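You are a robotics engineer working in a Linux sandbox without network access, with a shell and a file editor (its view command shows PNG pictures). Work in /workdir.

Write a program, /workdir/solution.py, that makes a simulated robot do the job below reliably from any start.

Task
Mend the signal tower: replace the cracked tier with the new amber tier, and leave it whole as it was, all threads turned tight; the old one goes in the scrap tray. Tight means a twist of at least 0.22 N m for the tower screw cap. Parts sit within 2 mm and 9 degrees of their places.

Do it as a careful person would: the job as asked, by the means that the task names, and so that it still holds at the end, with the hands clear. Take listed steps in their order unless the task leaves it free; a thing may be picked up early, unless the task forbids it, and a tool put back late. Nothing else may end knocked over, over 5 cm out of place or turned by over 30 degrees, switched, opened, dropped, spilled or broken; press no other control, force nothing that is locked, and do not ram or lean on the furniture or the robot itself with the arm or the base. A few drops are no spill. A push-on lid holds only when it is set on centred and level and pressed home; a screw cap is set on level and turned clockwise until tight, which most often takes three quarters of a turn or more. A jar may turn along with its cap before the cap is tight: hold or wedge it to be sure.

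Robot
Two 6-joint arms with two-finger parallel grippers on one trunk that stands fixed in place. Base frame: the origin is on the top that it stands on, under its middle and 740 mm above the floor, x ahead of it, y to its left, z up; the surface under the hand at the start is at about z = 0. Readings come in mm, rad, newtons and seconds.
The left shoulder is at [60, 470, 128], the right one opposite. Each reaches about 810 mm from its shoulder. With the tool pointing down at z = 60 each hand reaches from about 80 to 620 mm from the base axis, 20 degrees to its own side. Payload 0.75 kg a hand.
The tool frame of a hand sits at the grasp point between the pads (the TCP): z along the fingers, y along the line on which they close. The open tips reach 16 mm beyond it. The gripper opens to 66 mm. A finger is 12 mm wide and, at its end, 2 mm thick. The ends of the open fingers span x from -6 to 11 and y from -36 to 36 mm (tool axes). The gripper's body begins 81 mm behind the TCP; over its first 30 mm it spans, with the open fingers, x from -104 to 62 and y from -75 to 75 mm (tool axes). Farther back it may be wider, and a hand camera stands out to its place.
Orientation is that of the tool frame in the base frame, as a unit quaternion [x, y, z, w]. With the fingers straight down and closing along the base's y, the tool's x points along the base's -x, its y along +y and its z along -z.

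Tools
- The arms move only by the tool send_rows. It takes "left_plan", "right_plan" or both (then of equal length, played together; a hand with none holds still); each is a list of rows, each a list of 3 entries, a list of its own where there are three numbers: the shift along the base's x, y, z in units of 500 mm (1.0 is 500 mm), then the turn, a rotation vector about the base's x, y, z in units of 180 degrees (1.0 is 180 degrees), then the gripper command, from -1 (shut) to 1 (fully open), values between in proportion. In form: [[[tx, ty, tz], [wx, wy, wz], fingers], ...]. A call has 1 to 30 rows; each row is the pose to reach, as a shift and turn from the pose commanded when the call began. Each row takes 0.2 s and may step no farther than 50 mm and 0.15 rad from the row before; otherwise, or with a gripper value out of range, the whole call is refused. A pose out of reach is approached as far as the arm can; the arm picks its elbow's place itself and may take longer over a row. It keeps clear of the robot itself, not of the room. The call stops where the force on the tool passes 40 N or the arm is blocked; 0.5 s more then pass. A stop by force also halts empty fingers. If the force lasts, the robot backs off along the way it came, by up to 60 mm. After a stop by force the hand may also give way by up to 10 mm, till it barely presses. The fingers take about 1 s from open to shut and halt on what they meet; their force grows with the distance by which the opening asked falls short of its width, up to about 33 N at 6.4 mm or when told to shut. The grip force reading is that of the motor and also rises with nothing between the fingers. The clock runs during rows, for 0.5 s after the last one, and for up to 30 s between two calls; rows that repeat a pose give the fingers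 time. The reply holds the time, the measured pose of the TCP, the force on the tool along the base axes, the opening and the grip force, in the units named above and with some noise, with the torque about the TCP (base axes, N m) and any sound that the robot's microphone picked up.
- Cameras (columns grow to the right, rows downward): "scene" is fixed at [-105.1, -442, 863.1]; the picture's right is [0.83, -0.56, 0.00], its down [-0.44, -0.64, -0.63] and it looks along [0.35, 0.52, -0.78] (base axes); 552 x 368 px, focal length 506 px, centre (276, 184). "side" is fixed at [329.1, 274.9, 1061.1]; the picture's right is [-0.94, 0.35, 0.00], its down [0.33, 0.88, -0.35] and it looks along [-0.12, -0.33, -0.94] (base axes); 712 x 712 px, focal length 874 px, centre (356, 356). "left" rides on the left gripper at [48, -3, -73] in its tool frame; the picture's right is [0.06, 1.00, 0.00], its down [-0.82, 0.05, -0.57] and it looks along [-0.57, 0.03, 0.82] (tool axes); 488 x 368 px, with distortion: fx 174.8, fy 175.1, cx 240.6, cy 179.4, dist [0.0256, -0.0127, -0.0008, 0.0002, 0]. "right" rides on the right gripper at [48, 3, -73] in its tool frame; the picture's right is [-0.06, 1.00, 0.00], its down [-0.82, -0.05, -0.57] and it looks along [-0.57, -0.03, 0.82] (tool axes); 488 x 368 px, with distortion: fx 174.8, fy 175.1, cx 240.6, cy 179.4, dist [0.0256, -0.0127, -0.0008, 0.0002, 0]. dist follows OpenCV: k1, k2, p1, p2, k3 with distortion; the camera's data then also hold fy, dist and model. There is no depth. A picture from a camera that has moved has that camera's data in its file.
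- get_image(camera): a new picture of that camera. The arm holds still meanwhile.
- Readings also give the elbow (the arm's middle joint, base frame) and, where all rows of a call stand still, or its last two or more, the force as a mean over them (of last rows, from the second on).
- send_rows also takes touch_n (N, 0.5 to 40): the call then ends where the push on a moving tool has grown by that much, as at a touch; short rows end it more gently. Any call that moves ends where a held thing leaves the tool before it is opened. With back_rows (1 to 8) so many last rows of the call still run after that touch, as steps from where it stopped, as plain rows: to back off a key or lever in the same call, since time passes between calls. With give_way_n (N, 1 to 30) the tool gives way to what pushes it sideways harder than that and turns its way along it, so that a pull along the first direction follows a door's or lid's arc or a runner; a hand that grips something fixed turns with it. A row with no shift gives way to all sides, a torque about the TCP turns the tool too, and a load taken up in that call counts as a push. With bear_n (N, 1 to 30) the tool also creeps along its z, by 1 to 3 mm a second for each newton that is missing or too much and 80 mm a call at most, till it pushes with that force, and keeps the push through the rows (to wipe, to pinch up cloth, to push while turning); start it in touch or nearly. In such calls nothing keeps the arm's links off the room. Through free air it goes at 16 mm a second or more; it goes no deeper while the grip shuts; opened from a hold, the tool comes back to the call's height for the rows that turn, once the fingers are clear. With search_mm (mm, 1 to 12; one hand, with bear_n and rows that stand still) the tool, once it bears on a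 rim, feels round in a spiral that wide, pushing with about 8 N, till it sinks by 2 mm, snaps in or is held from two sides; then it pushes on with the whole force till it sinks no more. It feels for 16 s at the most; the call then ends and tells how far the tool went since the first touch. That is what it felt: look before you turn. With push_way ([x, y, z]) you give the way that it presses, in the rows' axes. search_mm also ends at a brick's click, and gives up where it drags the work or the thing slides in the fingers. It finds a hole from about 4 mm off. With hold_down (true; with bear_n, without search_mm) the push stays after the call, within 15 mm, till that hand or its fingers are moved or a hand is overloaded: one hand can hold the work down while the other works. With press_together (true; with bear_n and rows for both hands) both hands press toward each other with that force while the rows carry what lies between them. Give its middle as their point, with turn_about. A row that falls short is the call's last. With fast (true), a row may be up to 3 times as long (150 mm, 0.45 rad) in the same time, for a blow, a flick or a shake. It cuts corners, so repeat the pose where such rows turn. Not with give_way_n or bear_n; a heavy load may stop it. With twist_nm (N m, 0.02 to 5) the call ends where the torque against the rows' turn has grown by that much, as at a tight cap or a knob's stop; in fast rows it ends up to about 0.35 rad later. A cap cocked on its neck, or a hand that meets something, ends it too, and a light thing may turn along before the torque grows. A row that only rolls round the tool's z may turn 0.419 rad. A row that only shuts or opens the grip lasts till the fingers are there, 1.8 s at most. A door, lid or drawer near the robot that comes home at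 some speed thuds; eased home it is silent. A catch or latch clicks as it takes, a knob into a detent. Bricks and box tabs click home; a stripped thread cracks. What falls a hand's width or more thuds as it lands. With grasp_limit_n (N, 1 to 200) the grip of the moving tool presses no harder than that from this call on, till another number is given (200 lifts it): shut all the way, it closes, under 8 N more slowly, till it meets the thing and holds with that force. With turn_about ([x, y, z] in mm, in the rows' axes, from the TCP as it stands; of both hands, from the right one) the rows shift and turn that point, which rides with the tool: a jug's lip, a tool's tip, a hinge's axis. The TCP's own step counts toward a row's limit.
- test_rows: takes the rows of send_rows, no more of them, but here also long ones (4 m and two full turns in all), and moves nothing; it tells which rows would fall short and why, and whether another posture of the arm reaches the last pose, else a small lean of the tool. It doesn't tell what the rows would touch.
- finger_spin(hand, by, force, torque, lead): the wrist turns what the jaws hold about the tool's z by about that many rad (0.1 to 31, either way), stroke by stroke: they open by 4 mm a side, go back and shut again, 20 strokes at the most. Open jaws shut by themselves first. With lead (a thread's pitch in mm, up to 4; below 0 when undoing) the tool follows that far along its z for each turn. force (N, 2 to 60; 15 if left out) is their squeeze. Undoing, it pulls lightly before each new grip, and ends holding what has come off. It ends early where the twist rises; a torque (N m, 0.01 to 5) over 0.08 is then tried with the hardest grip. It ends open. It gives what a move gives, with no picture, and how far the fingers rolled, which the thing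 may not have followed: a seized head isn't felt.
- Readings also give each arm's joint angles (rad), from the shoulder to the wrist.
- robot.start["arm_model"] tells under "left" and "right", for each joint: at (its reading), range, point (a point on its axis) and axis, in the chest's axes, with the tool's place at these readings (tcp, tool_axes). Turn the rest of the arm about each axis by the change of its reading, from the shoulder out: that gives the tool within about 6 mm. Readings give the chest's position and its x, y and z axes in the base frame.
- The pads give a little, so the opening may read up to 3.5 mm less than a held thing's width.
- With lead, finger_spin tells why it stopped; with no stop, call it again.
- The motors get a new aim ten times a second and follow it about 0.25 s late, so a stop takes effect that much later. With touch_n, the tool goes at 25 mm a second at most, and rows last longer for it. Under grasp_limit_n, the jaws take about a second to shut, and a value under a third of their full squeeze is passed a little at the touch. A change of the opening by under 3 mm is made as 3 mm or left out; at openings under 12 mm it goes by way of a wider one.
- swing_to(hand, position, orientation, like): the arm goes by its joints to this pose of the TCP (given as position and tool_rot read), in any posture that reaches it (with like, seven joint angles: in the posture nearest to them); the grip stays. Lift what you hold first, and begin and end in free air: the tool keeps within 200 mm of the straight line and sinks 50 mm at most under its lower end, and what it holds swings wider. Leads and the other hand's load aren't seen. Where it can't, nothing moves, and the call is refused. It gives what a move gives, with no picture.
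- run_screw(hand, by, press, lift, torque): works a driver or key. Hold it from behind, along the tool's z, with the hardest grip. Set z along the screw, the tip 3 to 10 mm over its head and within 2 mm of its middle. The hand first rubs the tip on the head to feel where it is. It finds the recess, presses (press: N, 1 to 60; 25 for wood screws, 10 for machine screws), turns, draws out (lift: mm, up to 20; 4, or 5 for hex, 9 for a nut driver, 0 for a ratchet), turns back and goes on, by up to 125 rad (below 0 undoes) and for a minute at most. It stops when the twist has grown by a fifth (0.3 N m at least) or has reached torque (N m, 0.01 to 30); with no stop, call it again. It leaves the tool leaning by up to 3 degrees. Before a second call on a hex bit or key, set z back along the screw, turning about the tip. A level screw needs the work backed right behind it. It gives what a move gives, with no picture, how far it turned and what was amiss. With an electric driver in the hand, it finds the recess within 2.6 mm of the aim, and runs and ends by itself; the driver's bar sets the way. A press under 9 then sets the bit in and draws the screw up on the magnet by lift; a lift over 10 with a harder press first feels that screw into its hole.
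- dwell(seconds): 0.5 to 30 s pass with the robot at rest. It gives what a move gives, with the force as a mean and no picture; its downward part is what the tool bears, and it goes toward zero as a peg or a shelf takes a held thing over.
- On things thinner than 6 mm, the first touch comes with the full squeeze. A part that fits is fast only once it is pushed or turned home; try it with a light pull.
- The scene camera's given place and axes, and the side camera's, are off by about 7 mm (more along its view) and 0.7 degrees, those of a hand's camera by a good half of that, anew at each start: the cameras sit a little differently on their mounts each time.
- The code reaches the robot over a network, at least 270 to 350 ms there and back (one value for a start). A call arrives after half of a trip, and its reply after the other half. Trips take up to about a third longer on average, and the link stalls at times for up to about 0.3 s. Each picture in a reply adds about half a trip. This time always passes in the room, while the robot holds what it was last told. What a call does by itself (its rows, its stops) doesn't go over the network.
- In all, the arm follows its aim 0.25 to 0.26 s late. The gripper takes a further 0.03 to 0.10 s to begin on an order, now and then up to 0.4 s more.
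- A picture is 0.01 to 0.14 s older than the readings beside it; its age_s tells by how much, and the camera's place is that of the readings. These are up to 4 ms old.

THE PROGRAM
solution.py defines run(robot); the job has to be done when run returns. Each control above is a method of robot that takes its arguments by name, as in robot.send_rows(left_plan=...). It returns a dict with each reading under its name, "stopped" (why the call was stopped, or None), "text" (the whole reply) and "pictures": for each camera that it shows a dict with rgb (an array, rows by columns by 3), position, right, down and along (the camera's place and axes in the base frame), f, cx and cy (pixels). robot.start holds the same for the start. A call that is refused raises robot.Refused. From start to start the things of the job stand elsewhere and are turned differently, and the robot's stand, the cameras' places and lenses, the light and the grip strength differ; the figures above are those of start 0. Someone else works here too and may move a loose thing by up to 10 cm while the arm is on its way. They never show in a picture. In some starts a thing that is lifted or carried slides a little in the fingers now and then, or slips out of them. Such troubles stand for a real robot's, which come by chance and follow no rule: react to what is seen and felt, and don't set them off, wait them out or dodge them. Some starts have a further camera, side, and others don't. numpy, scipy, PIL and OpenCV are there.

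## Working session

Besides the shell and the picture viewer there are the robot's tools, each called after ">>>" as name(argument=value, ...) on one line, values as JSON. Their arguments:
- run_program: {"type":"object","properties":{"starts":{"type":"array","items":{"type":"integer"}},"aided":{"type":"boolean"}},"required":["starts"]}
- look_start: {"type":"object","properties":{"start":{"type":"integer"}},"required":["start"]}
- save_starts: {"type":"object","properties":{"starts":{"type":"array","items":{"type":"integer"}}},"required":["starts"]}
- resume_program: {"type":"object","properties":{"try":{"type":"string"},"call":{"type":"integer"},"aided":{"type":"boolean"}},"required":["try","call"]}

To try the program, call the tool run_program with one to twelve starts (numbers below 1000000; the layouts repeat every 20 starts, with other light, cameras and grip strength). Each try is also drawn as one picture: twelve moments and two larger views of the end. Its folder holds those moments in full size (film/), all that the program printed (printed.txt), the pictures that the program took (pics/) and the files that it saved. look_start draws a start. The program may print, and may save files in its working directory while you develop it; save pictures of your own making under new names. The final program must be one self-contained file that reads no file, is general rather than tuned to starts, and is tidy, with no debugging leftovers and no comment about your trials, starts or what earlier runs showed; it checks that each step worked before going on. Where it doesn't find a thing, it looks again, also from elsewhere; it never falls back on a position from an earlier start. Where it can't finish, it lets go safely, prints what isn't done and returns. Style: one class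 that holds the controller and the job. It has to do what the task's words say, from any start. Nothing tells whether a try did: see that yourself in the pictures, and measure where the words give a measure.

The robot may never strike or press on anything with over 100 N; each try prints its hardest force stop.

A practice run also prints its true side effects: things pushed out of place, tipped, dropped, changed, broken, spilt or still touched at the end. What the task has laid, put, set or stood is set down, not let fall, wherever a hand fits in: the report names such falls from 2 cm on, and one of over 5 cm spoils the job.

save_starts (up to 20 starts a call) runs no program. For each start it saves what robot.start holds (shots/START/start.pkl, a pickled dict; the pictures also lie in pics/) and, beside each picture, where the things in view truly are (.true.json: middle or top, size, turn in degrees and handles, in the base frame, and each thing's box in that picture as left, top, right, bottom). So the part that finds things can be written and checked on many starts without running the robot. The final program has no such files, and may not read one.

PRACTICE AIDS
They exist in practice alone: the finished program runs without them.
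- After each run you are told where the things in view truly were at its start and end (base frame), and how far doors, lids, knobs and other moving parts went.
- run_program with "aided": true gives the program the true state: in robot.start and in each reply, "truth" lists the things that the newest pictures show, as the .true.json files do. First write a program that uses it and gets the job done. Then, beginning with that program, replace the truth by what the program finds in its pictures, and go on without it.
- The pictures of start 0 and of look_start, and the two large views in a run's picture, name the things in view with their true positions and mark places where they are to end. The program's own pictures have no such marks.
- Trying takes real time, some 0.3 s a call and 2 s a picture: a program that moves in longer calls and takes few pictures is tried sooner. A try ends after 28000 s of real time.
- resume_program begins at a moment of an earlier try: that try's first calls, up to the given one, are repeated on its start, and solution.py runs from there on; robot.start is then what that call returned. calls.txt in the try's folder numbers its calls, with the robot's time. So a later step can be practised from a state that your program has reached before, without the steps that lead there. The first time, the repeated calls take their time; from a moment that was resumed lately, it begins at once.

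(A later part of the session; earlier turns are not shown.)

View /workdir/dev/m_scene_0.png

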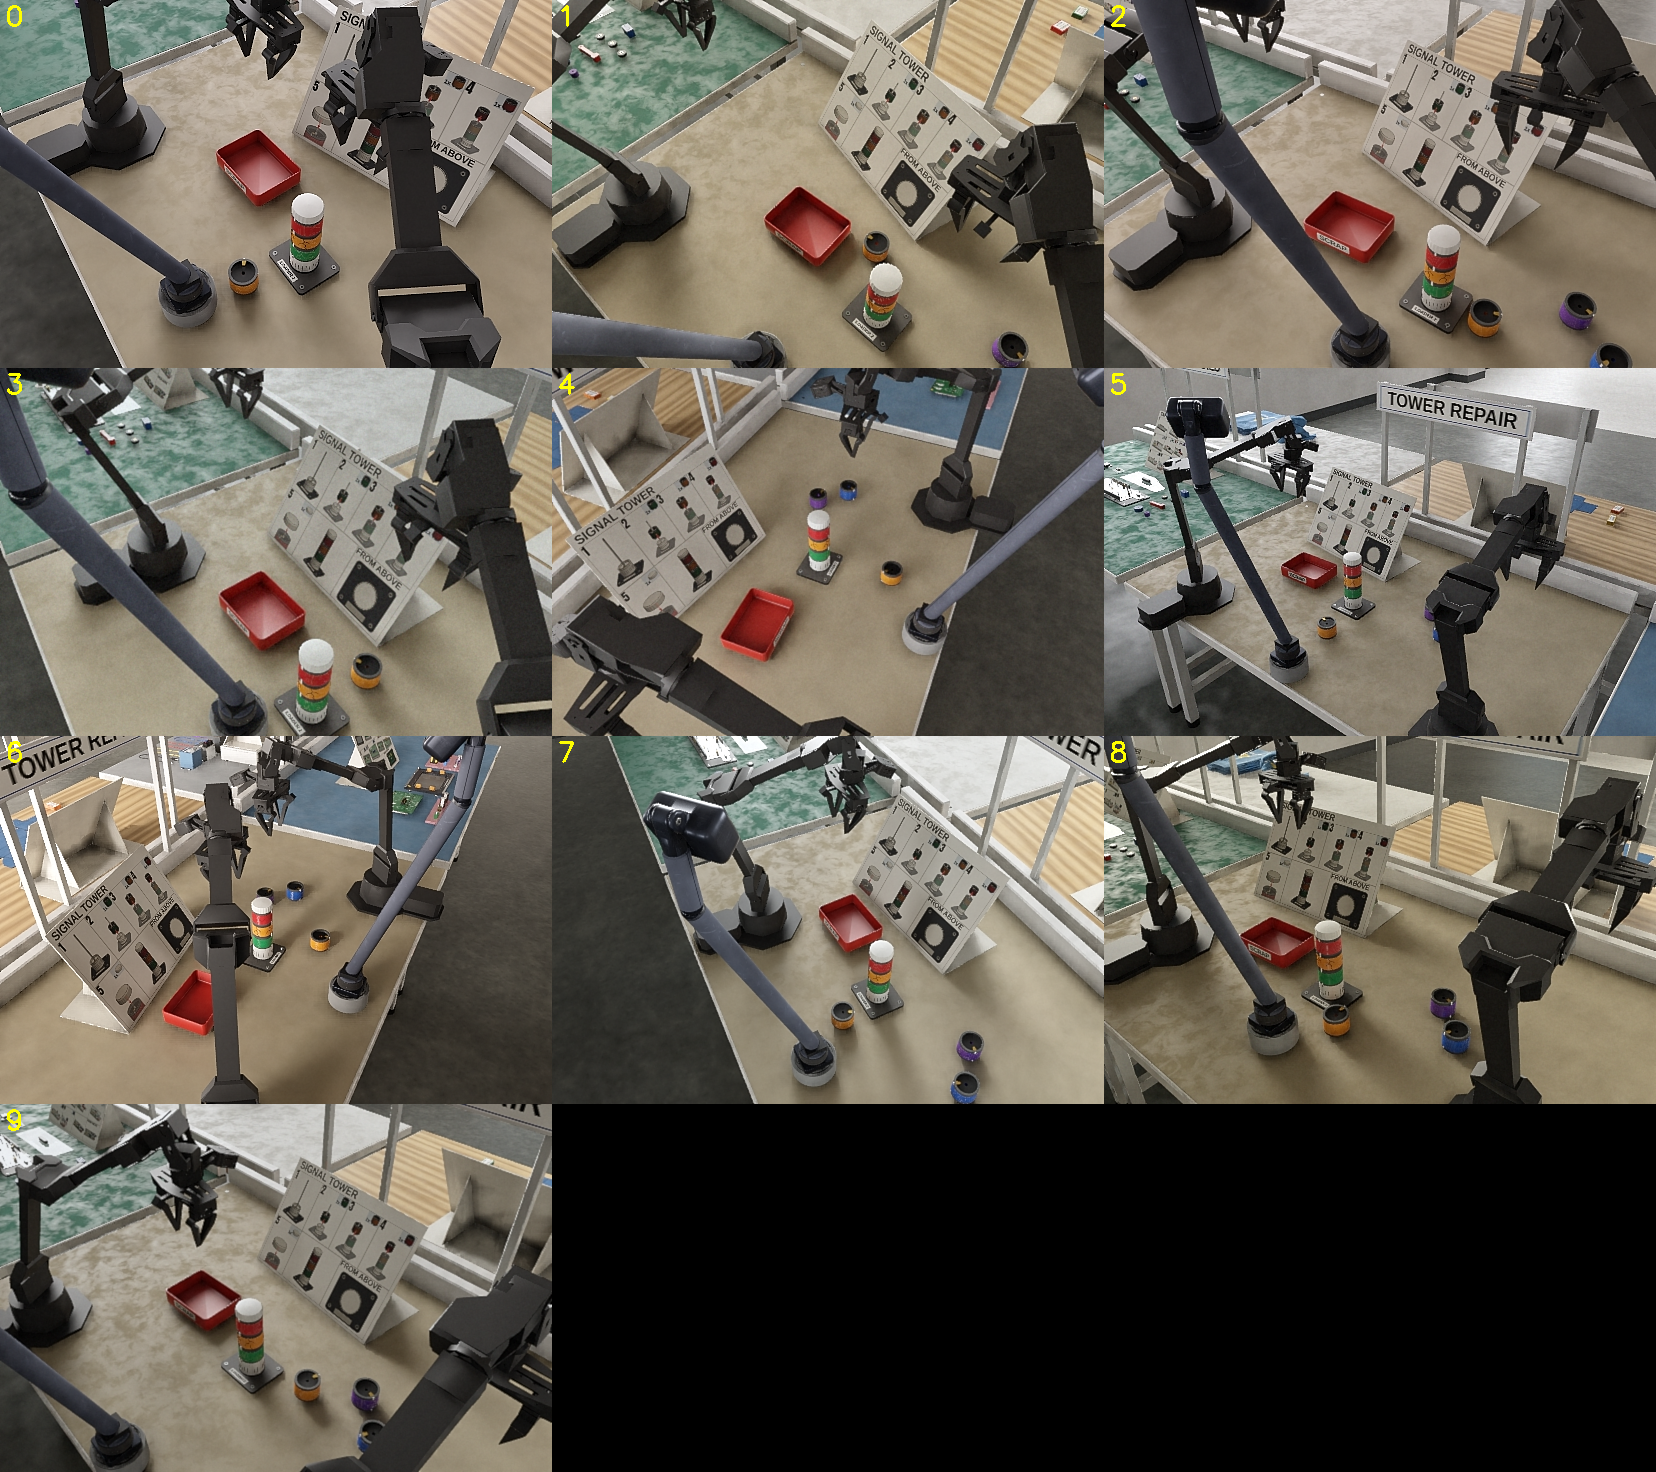

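View /workdir/dev/m_scene_1.png

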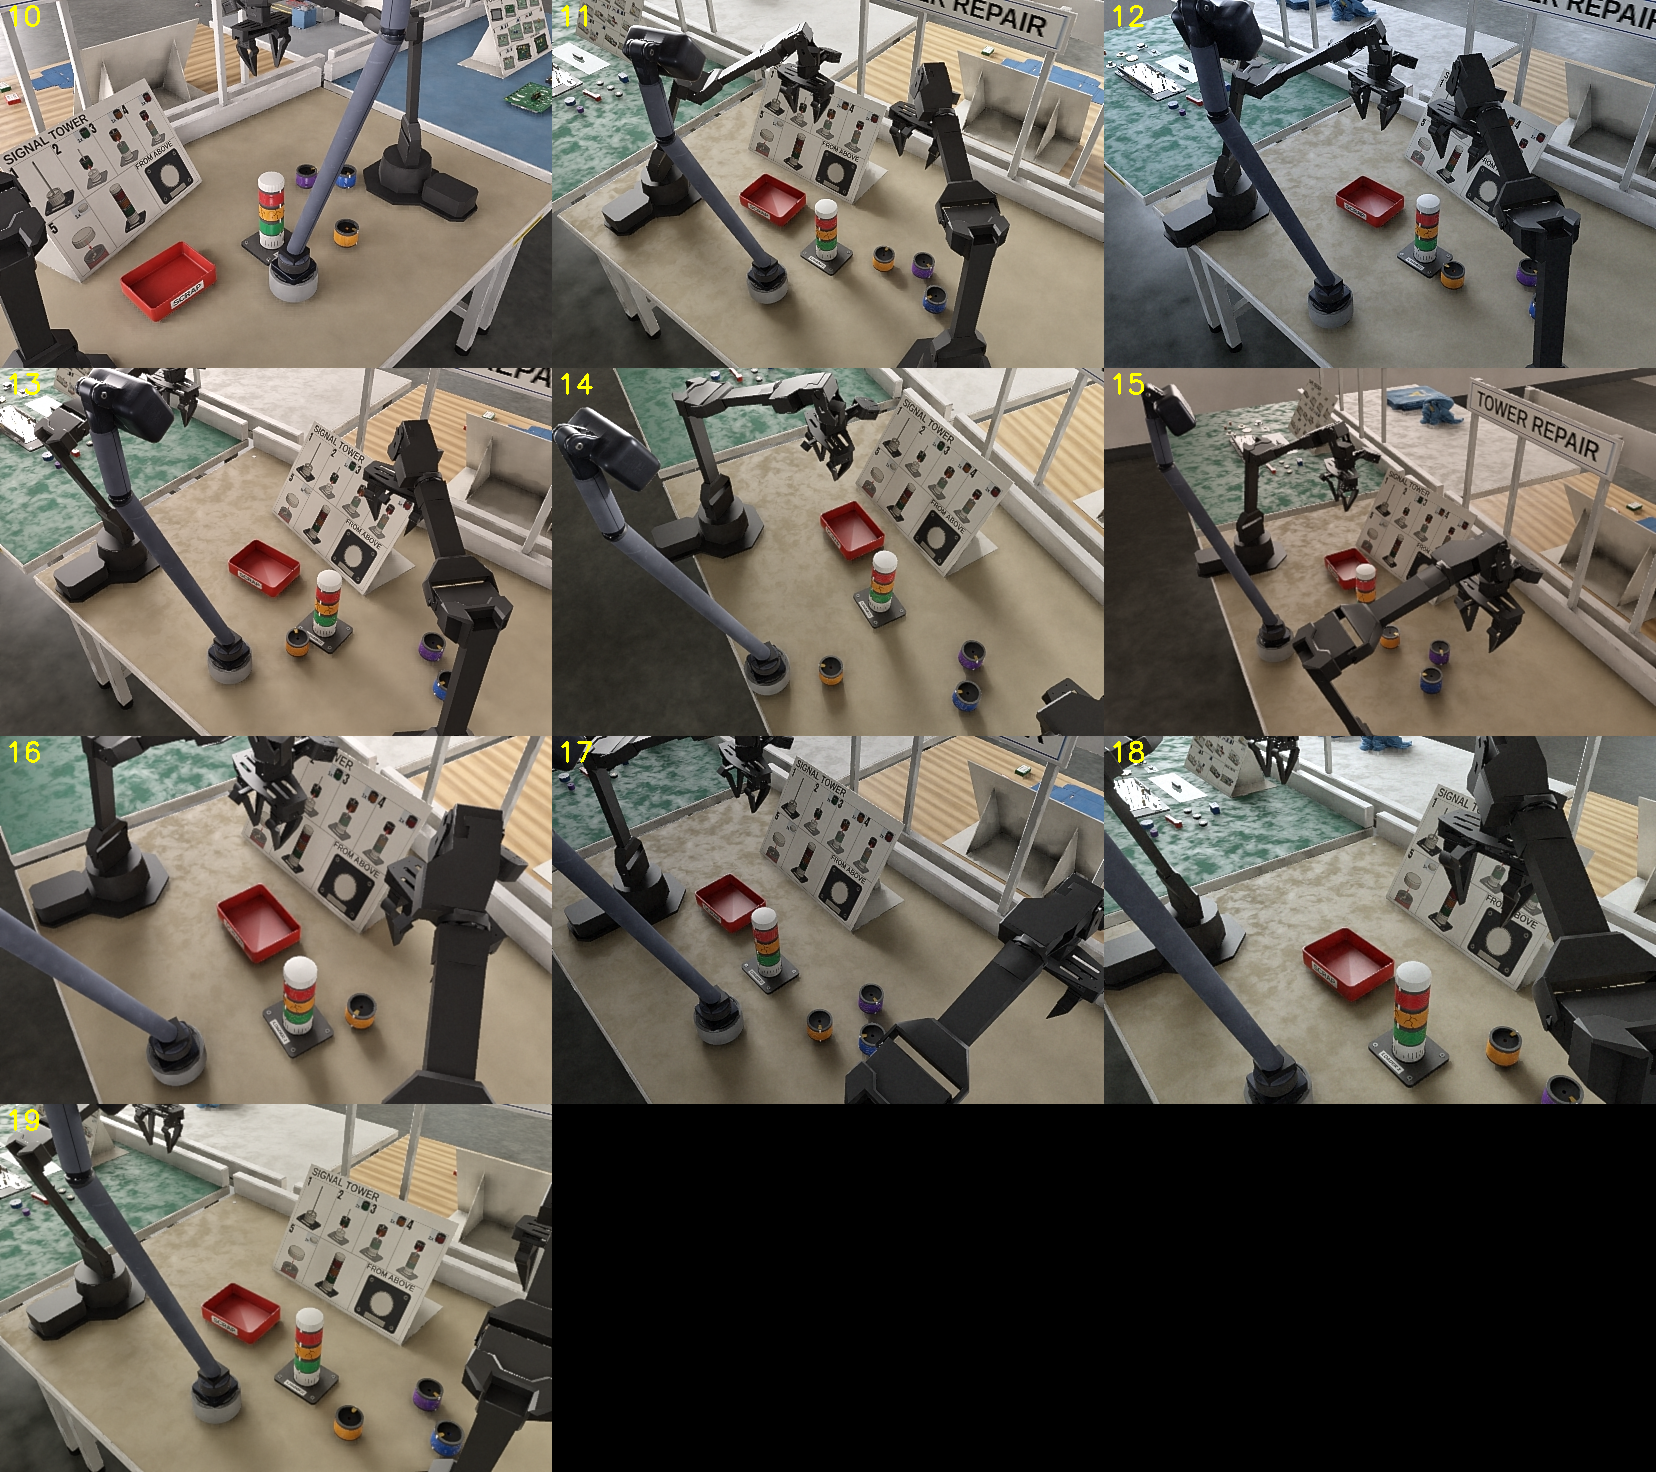

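View /workdir/dev/m_side_0.png

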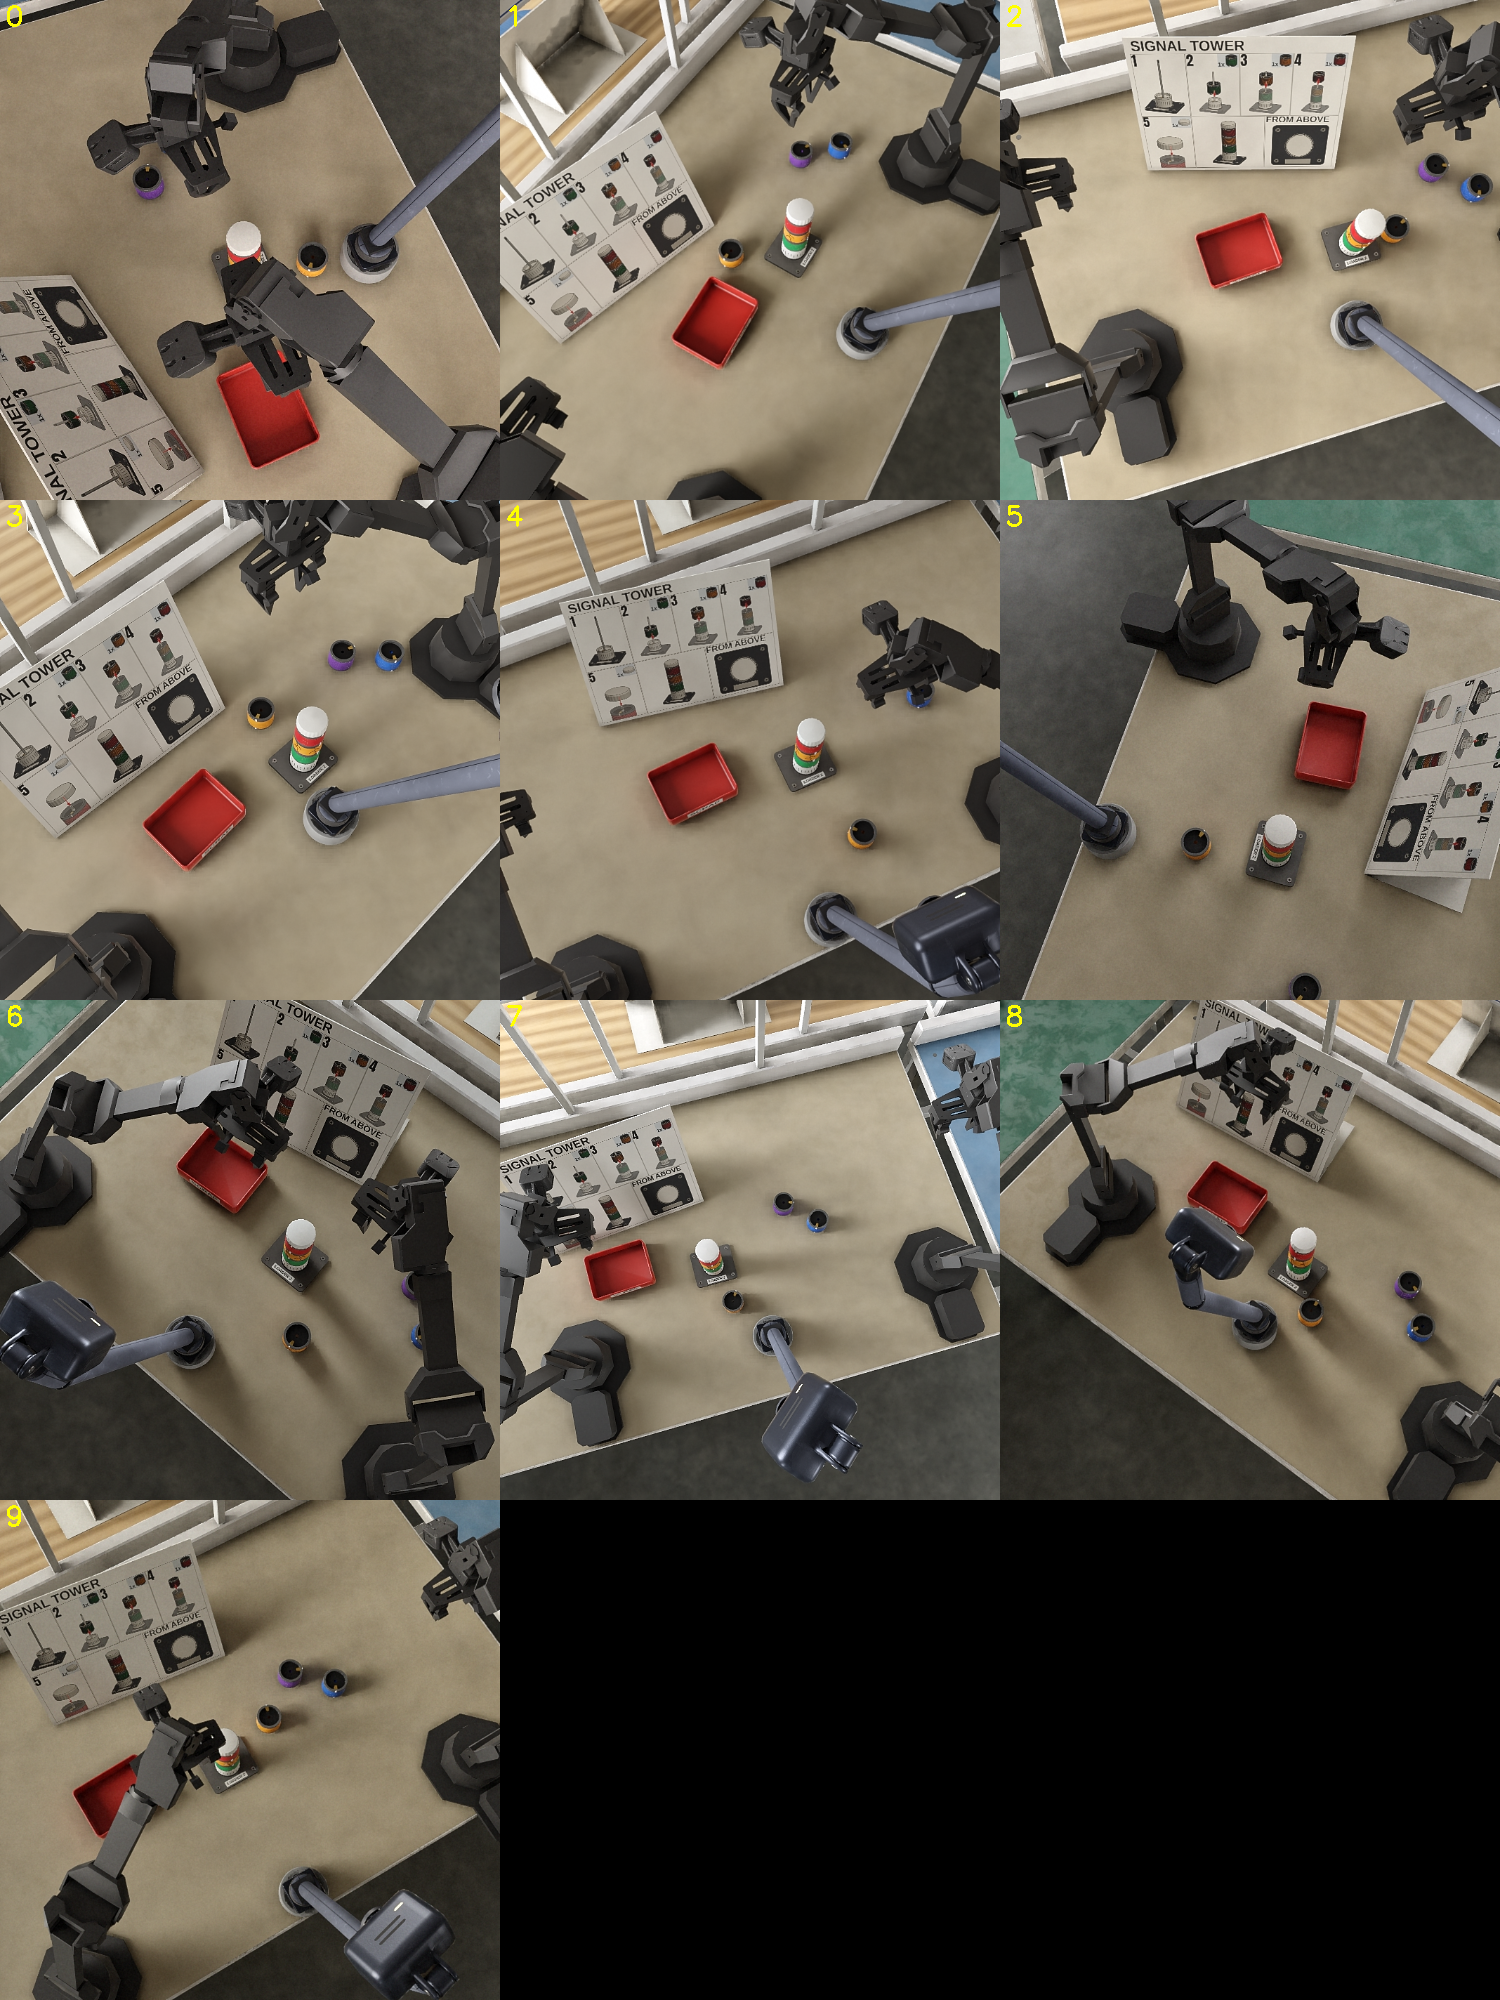

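```bash
cd /workdir; python3 -c "
import pickle,cv2,numpy as np
s=pickle.load(open('shots/2/start.pkl','rb'))
im=s['pictures']['side']['rgb'][...,::-1]
print(im.shape)
k=im.shape[0]/500
c=im[int(25*k):int(180*k),int(115*k):int(365*k)]
cv2.imwrite('dev/a.png',cv2.resize(c,None,fx=4.5,fy=4.5,interpolation=cv2.INTER_CUBIC))
s=pickle.load(open('shots/3/start.pkl','rb'))
im=s['pictures']['side']['rgb'][...,::-1]
k=im.shape[0]/500
c=im[int(125*k):int(300*k),int(230*k):int(420*k)]
cv2.imwrite('dev/b.png',cv2.resize(c,None,fx=5,fy=5,interpolation=cv2.INTER_CUBIC))
"
```

```text
(712, 712, 3)
```

View /workdir/dev/a.png

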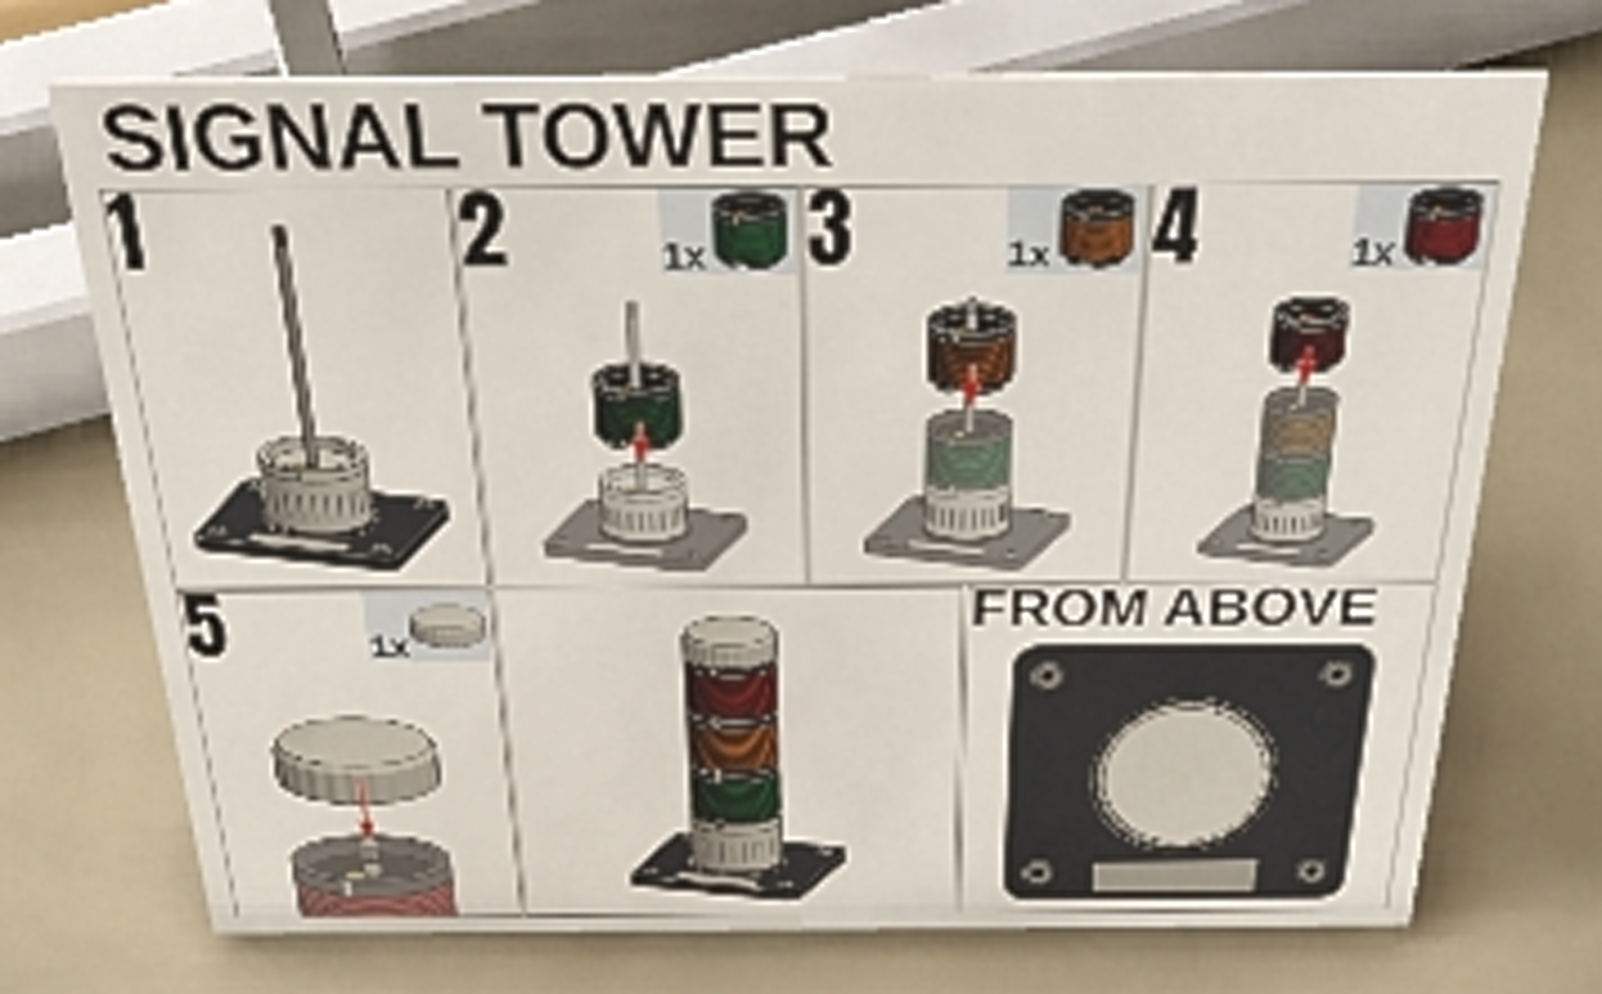

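View /workdir/dev/b.png

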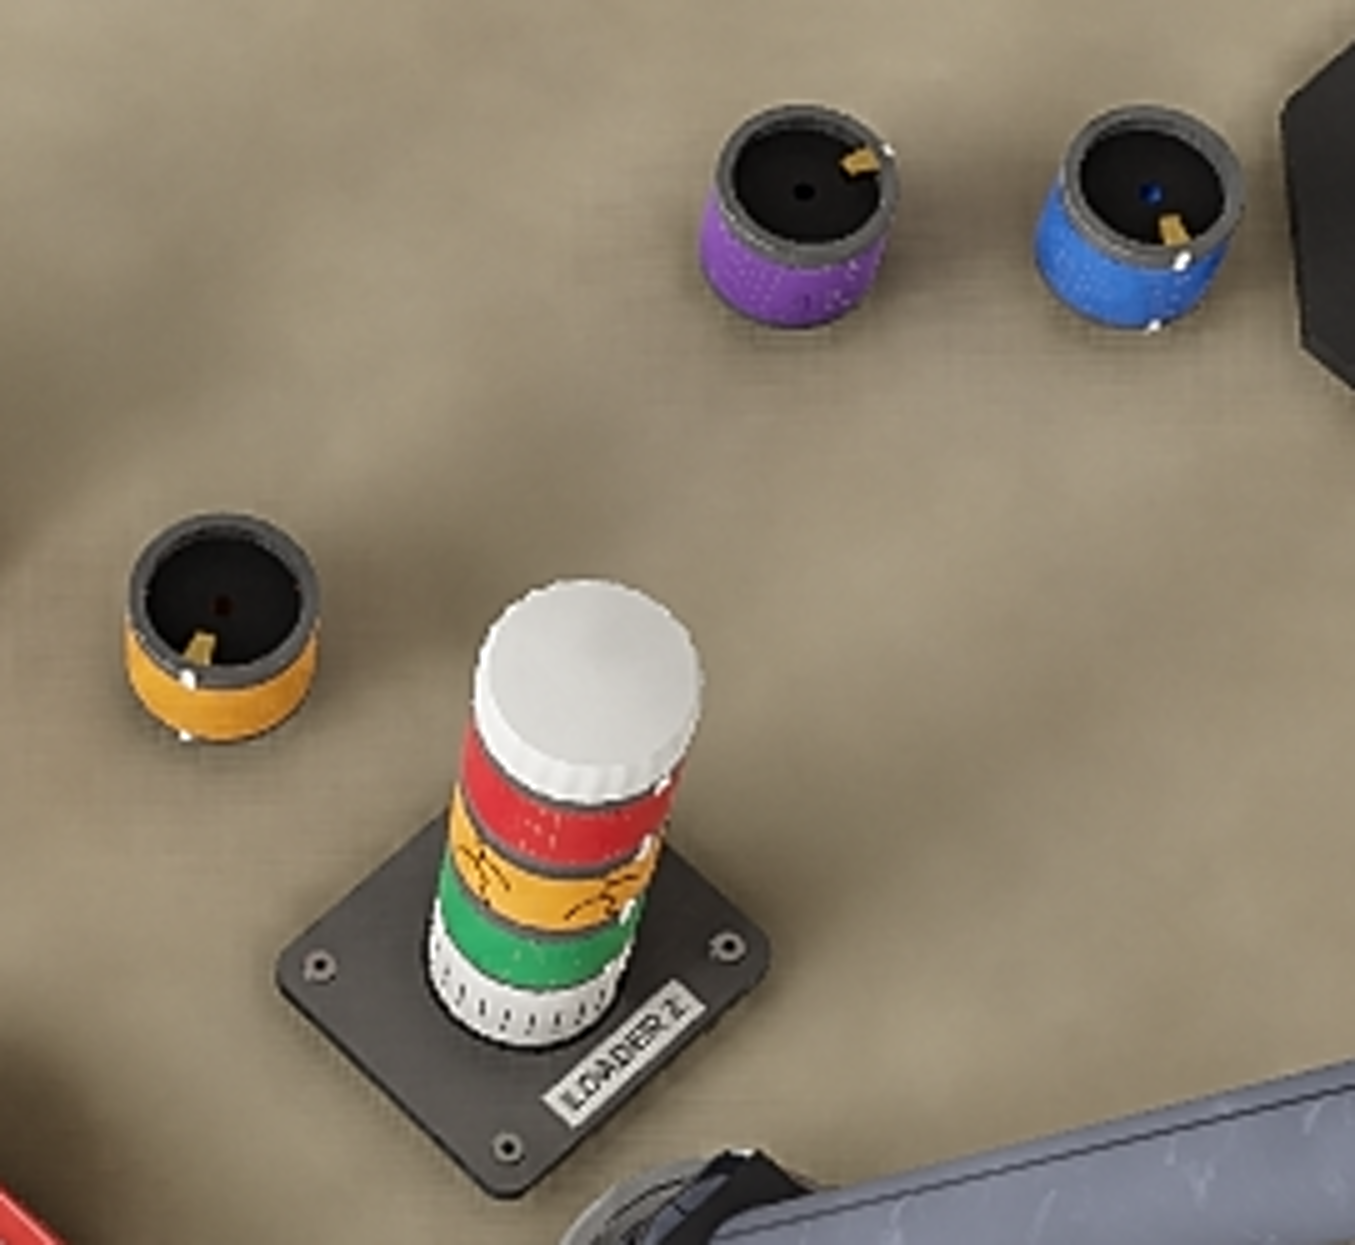

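```bash
cd /workdir; cat > dev/base.py <<'E'
import pickle, time
import numpy as np
from scipy.spatial.transform import Rotation as Rot
np.set_printoptions(precision=2, suppress=True, linewidth=200)
DOWN = np.diag([-1., 1., -1.])
def rz(a): return Rot.from_euler('z', a, degrees=True).as_matrix()
def ry(a): return Rot.from_euler('y', a, degrees=True).as_matrix()
def rx(a): return Rot.from_euler('x', a, degrees=True).as_matrix()
class Dev:
    def __init__(s, robot):
        s.r = robot; s.last = robot.start; s.log = []
        s.cmd = {h: s.pose(h) for h in ('left', 'right')}
        s.g = {'left': 1., 'right': 1.}
    def pose(s, h):
        return np.array(s.last[h+'_position'], float), Rot.from_quat(s.last[h+'_tool_rot']).as_matrix()
    def note(s, tag, rep, h=None):
        if 'right_position' in rep: s.last = rep
        s.log.append((tag, rep, {k:(v[0].copy(), v[1].copy()) for k,v in s.cmd.items()}))
        if h:
            p, R = s.pose(h); c, C = s.cmd[h]
            print(tag, 't', rep['time'], 'p', p, 'err', p-c, 'rerr', np.degrees(Rot.from_matrix(R@C.T).as_rotvec()), 'F', rep[h+'_contact_force'], 'T', rep[h+'_wrist_torque'], 'w', rep[h+'_grip_width'], rep[h+'_gripper_force'], 'stop', rep['stopped'], list(rep.get('pictures') or []))
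        return rep
    def move(s, h, p=None, R=None, g=None, step=30, hold=1, tag='move', **kw):
        c, C = s.cmd[h]
        p = c if p is None else np.array(p, float); R = C if R is None else R
        if g is not None: s.g[h] = g
        d = p-c; w = Rot.from_matrix(R@C.T).as_rotvec()
        n = int(max(1, np.ceil(np.linalg.norm(d)/step), np.ceil(np.linalg.norm(w)/.14)))
        rows = [[list(d*(i+1)/n/500), list(w*(i+1)/n/np.pi), s.g[h]] for i in range(n)]
        rows += [rows[-1]]*hold
        rep = s.r.send_rows(**{h+'_plan': rows[:30]}, **kw)
        s.cmd[h] = (p, R)
        return s.note(tag, rep, h)
    def pic(s, cam, tag='pic'):
        return s.note(tag, s.r.get_image(camera=cam))
    def save(s):
        pickle.dump(s.log, open('log.pkl', 'wb'))
E
cat > dev/e1.py <<'E'
def run(robot):
    d = Dev(robot)
    print([m for m in dir(robot) if not m.startswith('_')])
    print(robot.start.keys(), robot.start.get('truth'))
    try:
        rep = d.move('left', [280, 350, 330])
        print(rep['text']); print(rep.keys())
        rep = d.move('right', [220, -50, 300], DOWN)
        rep = d.pic('right'); print(rep.keys(), rep['text']); print(rep.get('truth'))
        for z in (260, 220):
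            d.move('right', [220, -50, z], DOWN); d.pic('right')
        d.move('right', [220, -50, 220], rz(60)@DOWN); d.pic('right')
        d.move('right', [220, -50, 220], rz(120)@DOWN); d.pic('right')
        d.move('right', [220, -50, 220], rz(0)@DOWN); d.pic('right')
        d.move('right', [220, -50, 220], rz(-60)@DOWN); d.pic('right')
        d.move('right', [220, -50, 260], rz(0)@DOWN); d.pic('right')
        d.move('right', [270, -50, 260], rz(0)@DOWN); d.pic('right')
        d.move('right', [220, -150, 260], rz(90)@DOWN); d.pic('right')
        d.move('right', [220, -150, 160], rz(90)@DOWN); d.pic('right')
        d.move('right', [220, -130, 120], rz(90)@ry(-30)@DOWN); d.pic('right')
        d.move('right', [330, -275, 150], rz(60)@DOWN); d.pic('right')
        d.move('right', [330, -275, 80], rz(60)@DOWN); d.pic('right')
        d.pic('side')
    finally:
        d.save()
E
cat dev/base.py dev/e1.py > solution.py
```

```text
(no output)
```

>>> run_program(starts=[0], aided=true)

```text
start 0: the program ran to its end; ended at 42 s after 30 calls; force stops 0; side effects: none; picture: runs/002_start0/film.png
truly, at the start (base frame, mm): green tier middle [220.0, -50.0, 65.0], turned -90.0 degrees; amber tier middle [101.0, -24.0, 23.0], turned 144.0 degrees; red tier middle [220.0, -50.0, 145.0], turned -90.0 degrees; tower screw cap middle [220.0, -50.0, 177.0], turned -90.0 degrees; cracked tier middle [220.0, -50.0, 105.0], turned -90.0 degrees; scrap top [270.0, 190.0, 4.0], turned -87.0 degrees; scrap tray middle [270.0, 190.0, 20.0], turned -87.0 degrees; purple tier middle [330.0, -275.0, 23.0], turned -20.0 degrees; signal tower leaflet middle [551.0, 72.0, 133.0], turned -74.0 degrees; blue tier middle [260.0, -350.0, 23.0],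 turned -120.0 degrees
truly, at the end (base frame, mm): green tier middle [220.0, -50.0, 65.0], turned -90.0 degrees; amber tier middle [101.0, -24.0, 23.0], turned 144.0 degrees; red tier middle [220.0, -50.0, 145.0], turned -90.0 degrees; tower screw cap middle [220.0, -50.0, 177.0], turned -90.0 degrees; cracked tier middle [220.0, -50.0, 105.0], turned -90.0 degrees; scrap top [270.0, 190.0, 4.0], turned -87.0 degrees; purple tier middle [330.0, -275.0, 23.0], turned -20.0 degrees; blue tier middle [260.0, -350.0, 23.0], turned -120.0 degrees; scrap tray middle [270.0, 190.0, 20.0], turned -87.0 degrees; signal tower leaflet middle [551.0, 72.0, 133.0], turned -74.0 degrees
0], 'yaw': -87.0}, {'name': 'scrap tray', 'centre': [270.0, 190.0, 20.0], 'size': [160.0, 120.0, 40.0], 'yaw': -87.0, 'tilt': 0, 'foot_top_z': [0.0, 40.0]}, {'name': 'purple tier', 'centre': [330.0, -275.0, 23.0], 'size': [54.0, 54.0, 46.0], 'yaw': -20.0, 'tilt': 0, 'foot_top_z': [0.0, 46.0]}, {'name': 'signal tower leaflet', 'centre': [551.0, 72.0, 133.0], 'size': [420.0, 193.0, 265.0], 'yaw': -74.0, 'tilt': 0, 'foot_top_z': [0.0, 265.0]}, {'name': 'blue tier', 'centre': [260.0, -350.0, 23.0], 'size': [54.0, 54.0, 46.0], 'yaw': -120.0, 'tilt': 0, 'foot_top_z': [0.0, 46.0]}]
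move t 6.0 p [220.6 -48.4 249.1] err [  0.6   1.6 -10.9] rerr [-1.49  0.23 -0.11] F [5.2, 14.1, 6.2] T [-0.19, 0.11, 0.07] w 65.9 0.1 stop None []
move t 7.9 p [220.1 -49.4 208.8] err [  0.1   0.6 -11.2] rerr [-1.49  0.23 -0.11] F [5.7, 13.6, 4.5] T [-0.19, 0.11, -0.01] w 65.9 0.0 stop None []
move t 11.1 p [218.9 -50.9 209.2] err [ -1.1  -0.9 -10.8] rerr [-1.43  1.56 -0.25] F [2.8, 8.0, 1.8] T [-0.16, 0.12, -0.05] w 65.9 0.1 stop None []
move t 14.3 p [218.8 -51.9 215. ] err [-1.2 -1.9 -5. ] rerr [-1.64  1.74 -0.41] F [-1.4, -2.0, -2.7] T [0.01, -0.03, -0.02] w 65.9 0.0 stop None []
move t 18.9 p [220.1 -50.1 208.4] err [  0.1  -0.1 -11.6] rerr [-1.15  0.46  0.11] F [4.4, 9.7, 1.4] T [-0.11, 0.11, 0.03] w 65.9 0.1 stop None []
move t 22.1 p [218.5 -51.8 210.1] err [-1.5 -1.8 -9.9] rerr [-2.18 -0.33  0.16] F [-0.7, -2.2, -4.3] T [0.01, -0.07, 0.02] w 65.9 0.1 stop None []
move t 25.2 p [218.3 -52.2 258.3] err [-1.7 -2.2 -1.7] rerr [-0.34 -0.23 -0.46] F [-3.2, -9.1, -7.8] T [0.17, -0.13, -0.04] w 65.9 0.0 stop None []
move t 27.2 p [268.  -53.2 261.7] err [-2.  -3.2  1.7] rerr [ 0.11 -0.23 -0.23] F [-7.1, -13.8, -8.5] T [0.19, -0.14, 0.0] w 65.9 0.1 stop None []
move t 31.2 p [ 220.7 -148.6  255.9] err [ 0.7  1.4 -4.1] rerr [-1.13  1.78 -0.16] F [4.8, 10.1, 4.2] T [-0.18, 0.04, -0.01] w 65.9 0.0 stop None []
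move t 33.5 p [ 219.3 -153.   163.6] err [-0.7 -3.   3.6] rerr [-0.16  1.3  -0.49] F [2.6, 3.7, 3.3] T [-0.23, 0.06, -0.02] w 65.9 0.1 stop None []
move t 35.9 p [ 217.8 -132.2  116.9] err [-2.2 -2.2 -3.1] rerr [-1.18  1.72  0.46] F [5.0, 8.1, -0.6] T [-0.2, 0.08, 0.08] w 65.9 0.0 stop None []
move t 38.9 p [ 325.5 -277.2  153.5] err [-4.5 -2.2  3.5] rerr [0.71 1.07 0.1 ] F [-6.7, -4.1, -3.8] T [0.14, -0.13, 0.0] w 65.9 0.1 stop None []
move t 41.0 p [ 328.1 -277.    88.3] err [-1.9 -2.   8.3] rerr [ 0.93  0.67 -0.16] F [0.8, 0.7, 3.9] T [-0.16, 0.16, -0.01] w 65.9 0.0 stop None []
```

```bash
cd /workdir; ls -R runs/002_start0 | head -70; cut -c1-900 runs/002_start0/printed.txt | head -50; cat runs/002_start0/calls.txt | head -5 | cut -c1-300
```

```text
runs/002_start0:
calls.txt
film
film.png
log.pkl
pics
printed.txt
solution.py

runs/002_start0/film:
00_0s.png
01_6s.png
02_6s.png
03_11s.png
04_19s.png
05_25s.png
06_25s.png
07_31s.png
08_36s.png
09_41s.png
10_41s.png
11_42s.png

runs/002_start0/pics:
000_left.json
000_left.png
000_right.json
000_right.png
000_scene.json
000_scene.png
000_side.json
000_side.png
003_right.json
003_right.png
006_right.json
006_right.png
008_right.json
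008_right.png
011_right.json
011_right.png
013_right.json
013_right.png
016_right.json
016_right.png
018_right.json
018_right.png
021_right.json
021_right.png
023_right.json
023_right.png
026_right.json
026_right.png
028_right.json
028_right.png
030_right.json
030_right.png
033_right.json
033_right.png
035_right.json
035_right.png
037_side.json
037_side.png
['Refused', 'start']
dict_keys(['stopped', 'text', 'time', 'left_position', 'left_tool_rot', 'left_contact_force', 'left_wrist_torque', 'left_grip_width', 'left_gripper_force', 'left_joint angles', 'left_elbow', 'right_position', 'right_tool_rot', 'right_contact_force', 'right_wrist_torque', 'right_grip_width', 'right_gripper_force', 'right_joint angles', 'right_elbow', 'chest position', 'chest axes', 'truth', 'pictures', 'arm_model']) [{'name': 'green tier', 'centre': [220.0, -50.0, 65.0], 'size': [54.0, 54.0, 46.0], 'yaw': -90.0, 'tilt': 0, 'foot_top_z': [42.0, 88.0]}, {'name': 'amber tier', 'centre': [101.0, -24.0, 23.0], 'size': [54.0, 54.0, 46.0], 'yaw': 144.0, 'tilt': 0, 'foot_top_z': [0.0, 46.0]}, {'name': 'red tier', 'centre': [220.0, -50.0, 145.0], 'size': [54.0, 54.0, 46.0], 'yaw': -90.0, 'tilt': 0, 'foot_top_z': [122.0, 168.0]}, {'name': 'tower screw cap', 'centre': [220.0, -50.0, 177.0], 'size': 
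move t 2.4 p [282.8 349.6 330.4] err [ 2.8 -0.4  0.4] rerr [-0.11  0.8   0.12] F [5.8, -5.2, 5.6] T [0.18, 0.14, 0.07] w 65.9 0.1 stop None []
time: 2.4
left_position: [282.8, 349.6, 330.4]
left_tool_rot: [-0.001, 1.0, 0.004, -0.01]
left_contact_force: [5.8, -5.2, 5.6]
left_wrist_torque: [0.18, 0.14, 0.07]
left_grip_width: 65.9
left_gripper_force: 0.1
left_joint angles: [0.494, -0.281, 0.0, 1.522, 0.002, 1.923, 0.496]
left_elbow: [37.0, 481.8, 432.9]
right_position: [268.8, -109.4, 336.0]
right_tool_rot: [-0.001, 1.0, -0.007, -0.004]
right_contact_force: [-3.2, -5.5, -7.5]
right_wrist_torque: [0.2, -0.06, 0.03]
right_grip_width: 65.9
right_gripper_force: 0.0
right_joint angles: [1.045, 0.346, 0.0, 0.719, 0.0, 2.093, 1.044]
right_elbow: [139.0, -333.9, 389.9]
left joints allow a turn about the tool's z of: [3.491, -2.443]
chest position: [0.0, 0.1, 128.1]
chest axes: [[1.0, 0.0, 0.0], [0.0, 1.0, 0.0], [0.0, 0.0, 1.0]]
dict_keys(['stopped', 'text', 'time', 'left_position', 'left_tool_rot', 'left_contact_force', 'left_wrist_torque', 'left_grip_width', 'left_gripper_force', 'left_joint angles', 'left_elbow', 'right_position', 'right_tool_rot', 'right_contact_force', 'right_wrist_torque', 'right_grip_width', 'right_gripper_force', 'right_joint angles', 'right_elbow', "left joints allow a turn about the tool's z of", 'chest position', 'chest axes', 'truth', 'pictures'])
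move t 4.0 p [219.3 -53.4 303.9] err [-0.7 -3.4  3.9] rerr [ 0.11 -0.34  0.  ] F [-2.7, -8.3, -3.9] T [-0.14, 0.15, 0.08] w 65.9 0.0 stop None []
dict_keys(['stopped', 'text', 'taken', 'truth', 'pictures']) taken
[{'name': 'green tier', 'centre': [220.0, -50.0, 65.0], 'size': [54.0, 54.0, 46.0], 'yaw': -90.0, 'tilt': 0, 'foot_top_z': [42.0, 88.0]}, {'name': 'amber tier', 'centre': [101.0, -24.0, 23.0], 'size': [54.0, 54.0, 46.0], 'yaw': 144.0, 'tilt': 0, 'foot_top_z': [0.0, 46.0]}, {'name': 'red tier', 'centre': [220.0, -50.0, 145.0], 'size': [54.0, 54.0, 46.0], 'yaw': -90.0, 'tilt': 0, 'foot_top_z': [122.0, 168.0]}, {'name': 'tower screw cap', 'centre': [220.0, -50.0, 177.0], 'size': [54.0, 54.0, 18.0], 'yaw': -90.0, 'tilt': 0, 'foot_top_z': [168.0, 186.0]}, {'name': 'cracked tier', 'centre': [220.0, -50.0, 105.0], 'size': [54.0, 54.0, 46.0], 'yaw': -90.0, 'tilt': 0, 'foot_top_z': [82.0, 128.0]}, {'name': 'scrap', 'top': [270.0, 190.0, 4.0], 'size': [154.0, 114.0], 'yaw': -87.0}, {'name': 'scrap tray', 'centre': [270.0, 190.0, 20.0], 'size': [160.0, 120.0, 40.0], 'yaw': -87.0, 'tilt': 0, 'foot_t
move t 6.0 p [220.6 -48.4 249.1] err [  0.6   1.6 -10.9] rerr [-1.49  0.23 -0.11] F [5.2, 14.1, 6.2] T [-0.19, 0.11, 0.07] w 65.9 0.1 stop None []
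move t 7.9 p [220.1 -49.4 208.8] err [  0.1   0.6 -11.2] rerr [-1.49  0.23 -0.11] F [5.7, 13.6, 4.5] T [-0.19, 0.11, -0.01] w 65.9 0.0 stop None []
move t 11.1 p [218.9 -50.9 209.2] err [ -1.1  -0.9 -10.8] rerr [-1.43  1.56 -0.25] F [2.8, 8.0, 1.8] T [-0.16, 0.12, -0.05] w 65.9 0.1 stop None []
move t 14.3 p [218.8 -51.9 215. ] err [-1.2 -1.9 -5. ] rerr [-1.64  1.74 -0.41] F [-1.4, -2.0, -2.7] T [0.01, -0.03, -0.02] w 65.9 0.0 stop None []
move t 18.9 p [220.1 -50.1 208.4] err [  0.1  -0.1 -11.6] rerr [-1.15  0.46  0.11] F [4.4, 9.7, 1.4] T [-0.11, 0.11, 0.03] w 65.9 0.1 stop None []
move t 22.1 p [218.5 -51.8 210.1] err [-1.5 -1.8 -9.9] rerr [-2.18 -0.33  0.16] F [-0.7, -2.2, -4.3] T [0.01, -0.07, 0.02] w 65.9 0.1 stop None []
move t 25.2 p [218.3 -52.2 258.3] err [-1.7 -2.2 -1.7] rerr [-0.34 -0.23 -0.46] F [-3.2, -9.1, -7.8] T [0.17, -0.13, -0.04] w 65.9 0.0 stop None []
move t 27.2 p [268.  -53.2 261.7] err [-2.  -3.2  1.7] rerr [ 0.11 -0.23 -0.23] F [-7.1, -13.8, -8.5] T [0.19, -0.14, 0.0] w 65.9 0.1 stop None []
move t 31.2 p [ 220.7 -148.6  255.9] err [ 0.7  1.4 -4.1] rerr [-1.13  1.78 -0.16] F [4.8, 10.1, 4.2] T [-0.18, 0.04, -0.01] w 65.9 0.0 stop None []
move t 33.5 p [ 219.3 -153.   163.6] err [-0.7 -3.   3.6] rerr [-0.16  1.3  -0.49] F [2.6, 3.7, 3.3] T [-0.23, 0.06, -0.02] w 65.9 0.1 stop None []
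move t 35.9 p [ 217.8 -132.2  116.9] err [-2.2 -2.2 -3.1] rerr [-1.18  1.72  0.46] F [5.0, 8.1, -0.6] T [-0.2, 0.08, 0.08] w 65.9 0.0 stop None []
move t 38.9 p [ 325.5 -277.2  153.5] err [-4.5 -2.2  3.5] rerr [0.71 1.07 0.1 ] F [-6.7, -4.1, -3.8] T [0.14, -0.13, 0.0] w 65.9 0.1 stop None []
move t 41.0 p [ 328.1 -277.    88.3] err [-1.9 -2.   8.3] rerr [ 0.93  0.67 -0.16] F [0.8, 0.7, 3.9] T [-0.16, 0.16, -0.01] w 65.9 0.0 stop None []
1 2.4 s send_rows
2 4.0 s send_rows
3 4.3 s get_image
4 6.0 s send_rows
5 6.3 s get_image
```

```bash
cd /workdir; cat > dev/sheet.py <<'E'
import pickle,cv2,numpy as np,sys
def sheet(ims,out,cols=3,k=1.0):
    ims=[cv2.resize(i,(int(488*k),int(368*k)),interpolation=cv2.INTER_CUBIC) for i in ims]
    while len(ims)%cols: ims.append(ims[0]*0)
    cv2.imwrite(out,np.vstack([np.hstack(ims[r:r+cols]) for r in range(0,len(ims),cols)]))
if __name__=='__main__':
    log=pickle.load(open(sys.argv[1]+'/log.pkl','rb'))
    ims=[]
    for i,e in enumerate(log):
        for c,p in (e[1].get('pictures') or {}).items():
            im=p['rgb'][...,::-1].copy(); cv2.putText(im,f'{i} {c}',(5,im.shape[0]-8),0,0.6,(0,255,255),2); ims.append(im)
    a,b=(int(sys.argv[2]),int(sys.argv[3])) if len(sys.argv)>2 else (0,99)
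    sheet(ims[a:b],'dev/a.png',int(sys.argv[4]) if len(sys.argv)>4 else 3,float(sys.argv[5]) if len(sys.argv)>5 else 1)
E
python3 dev/sheet.py runs/002_start0
```

```text
(no output)
```

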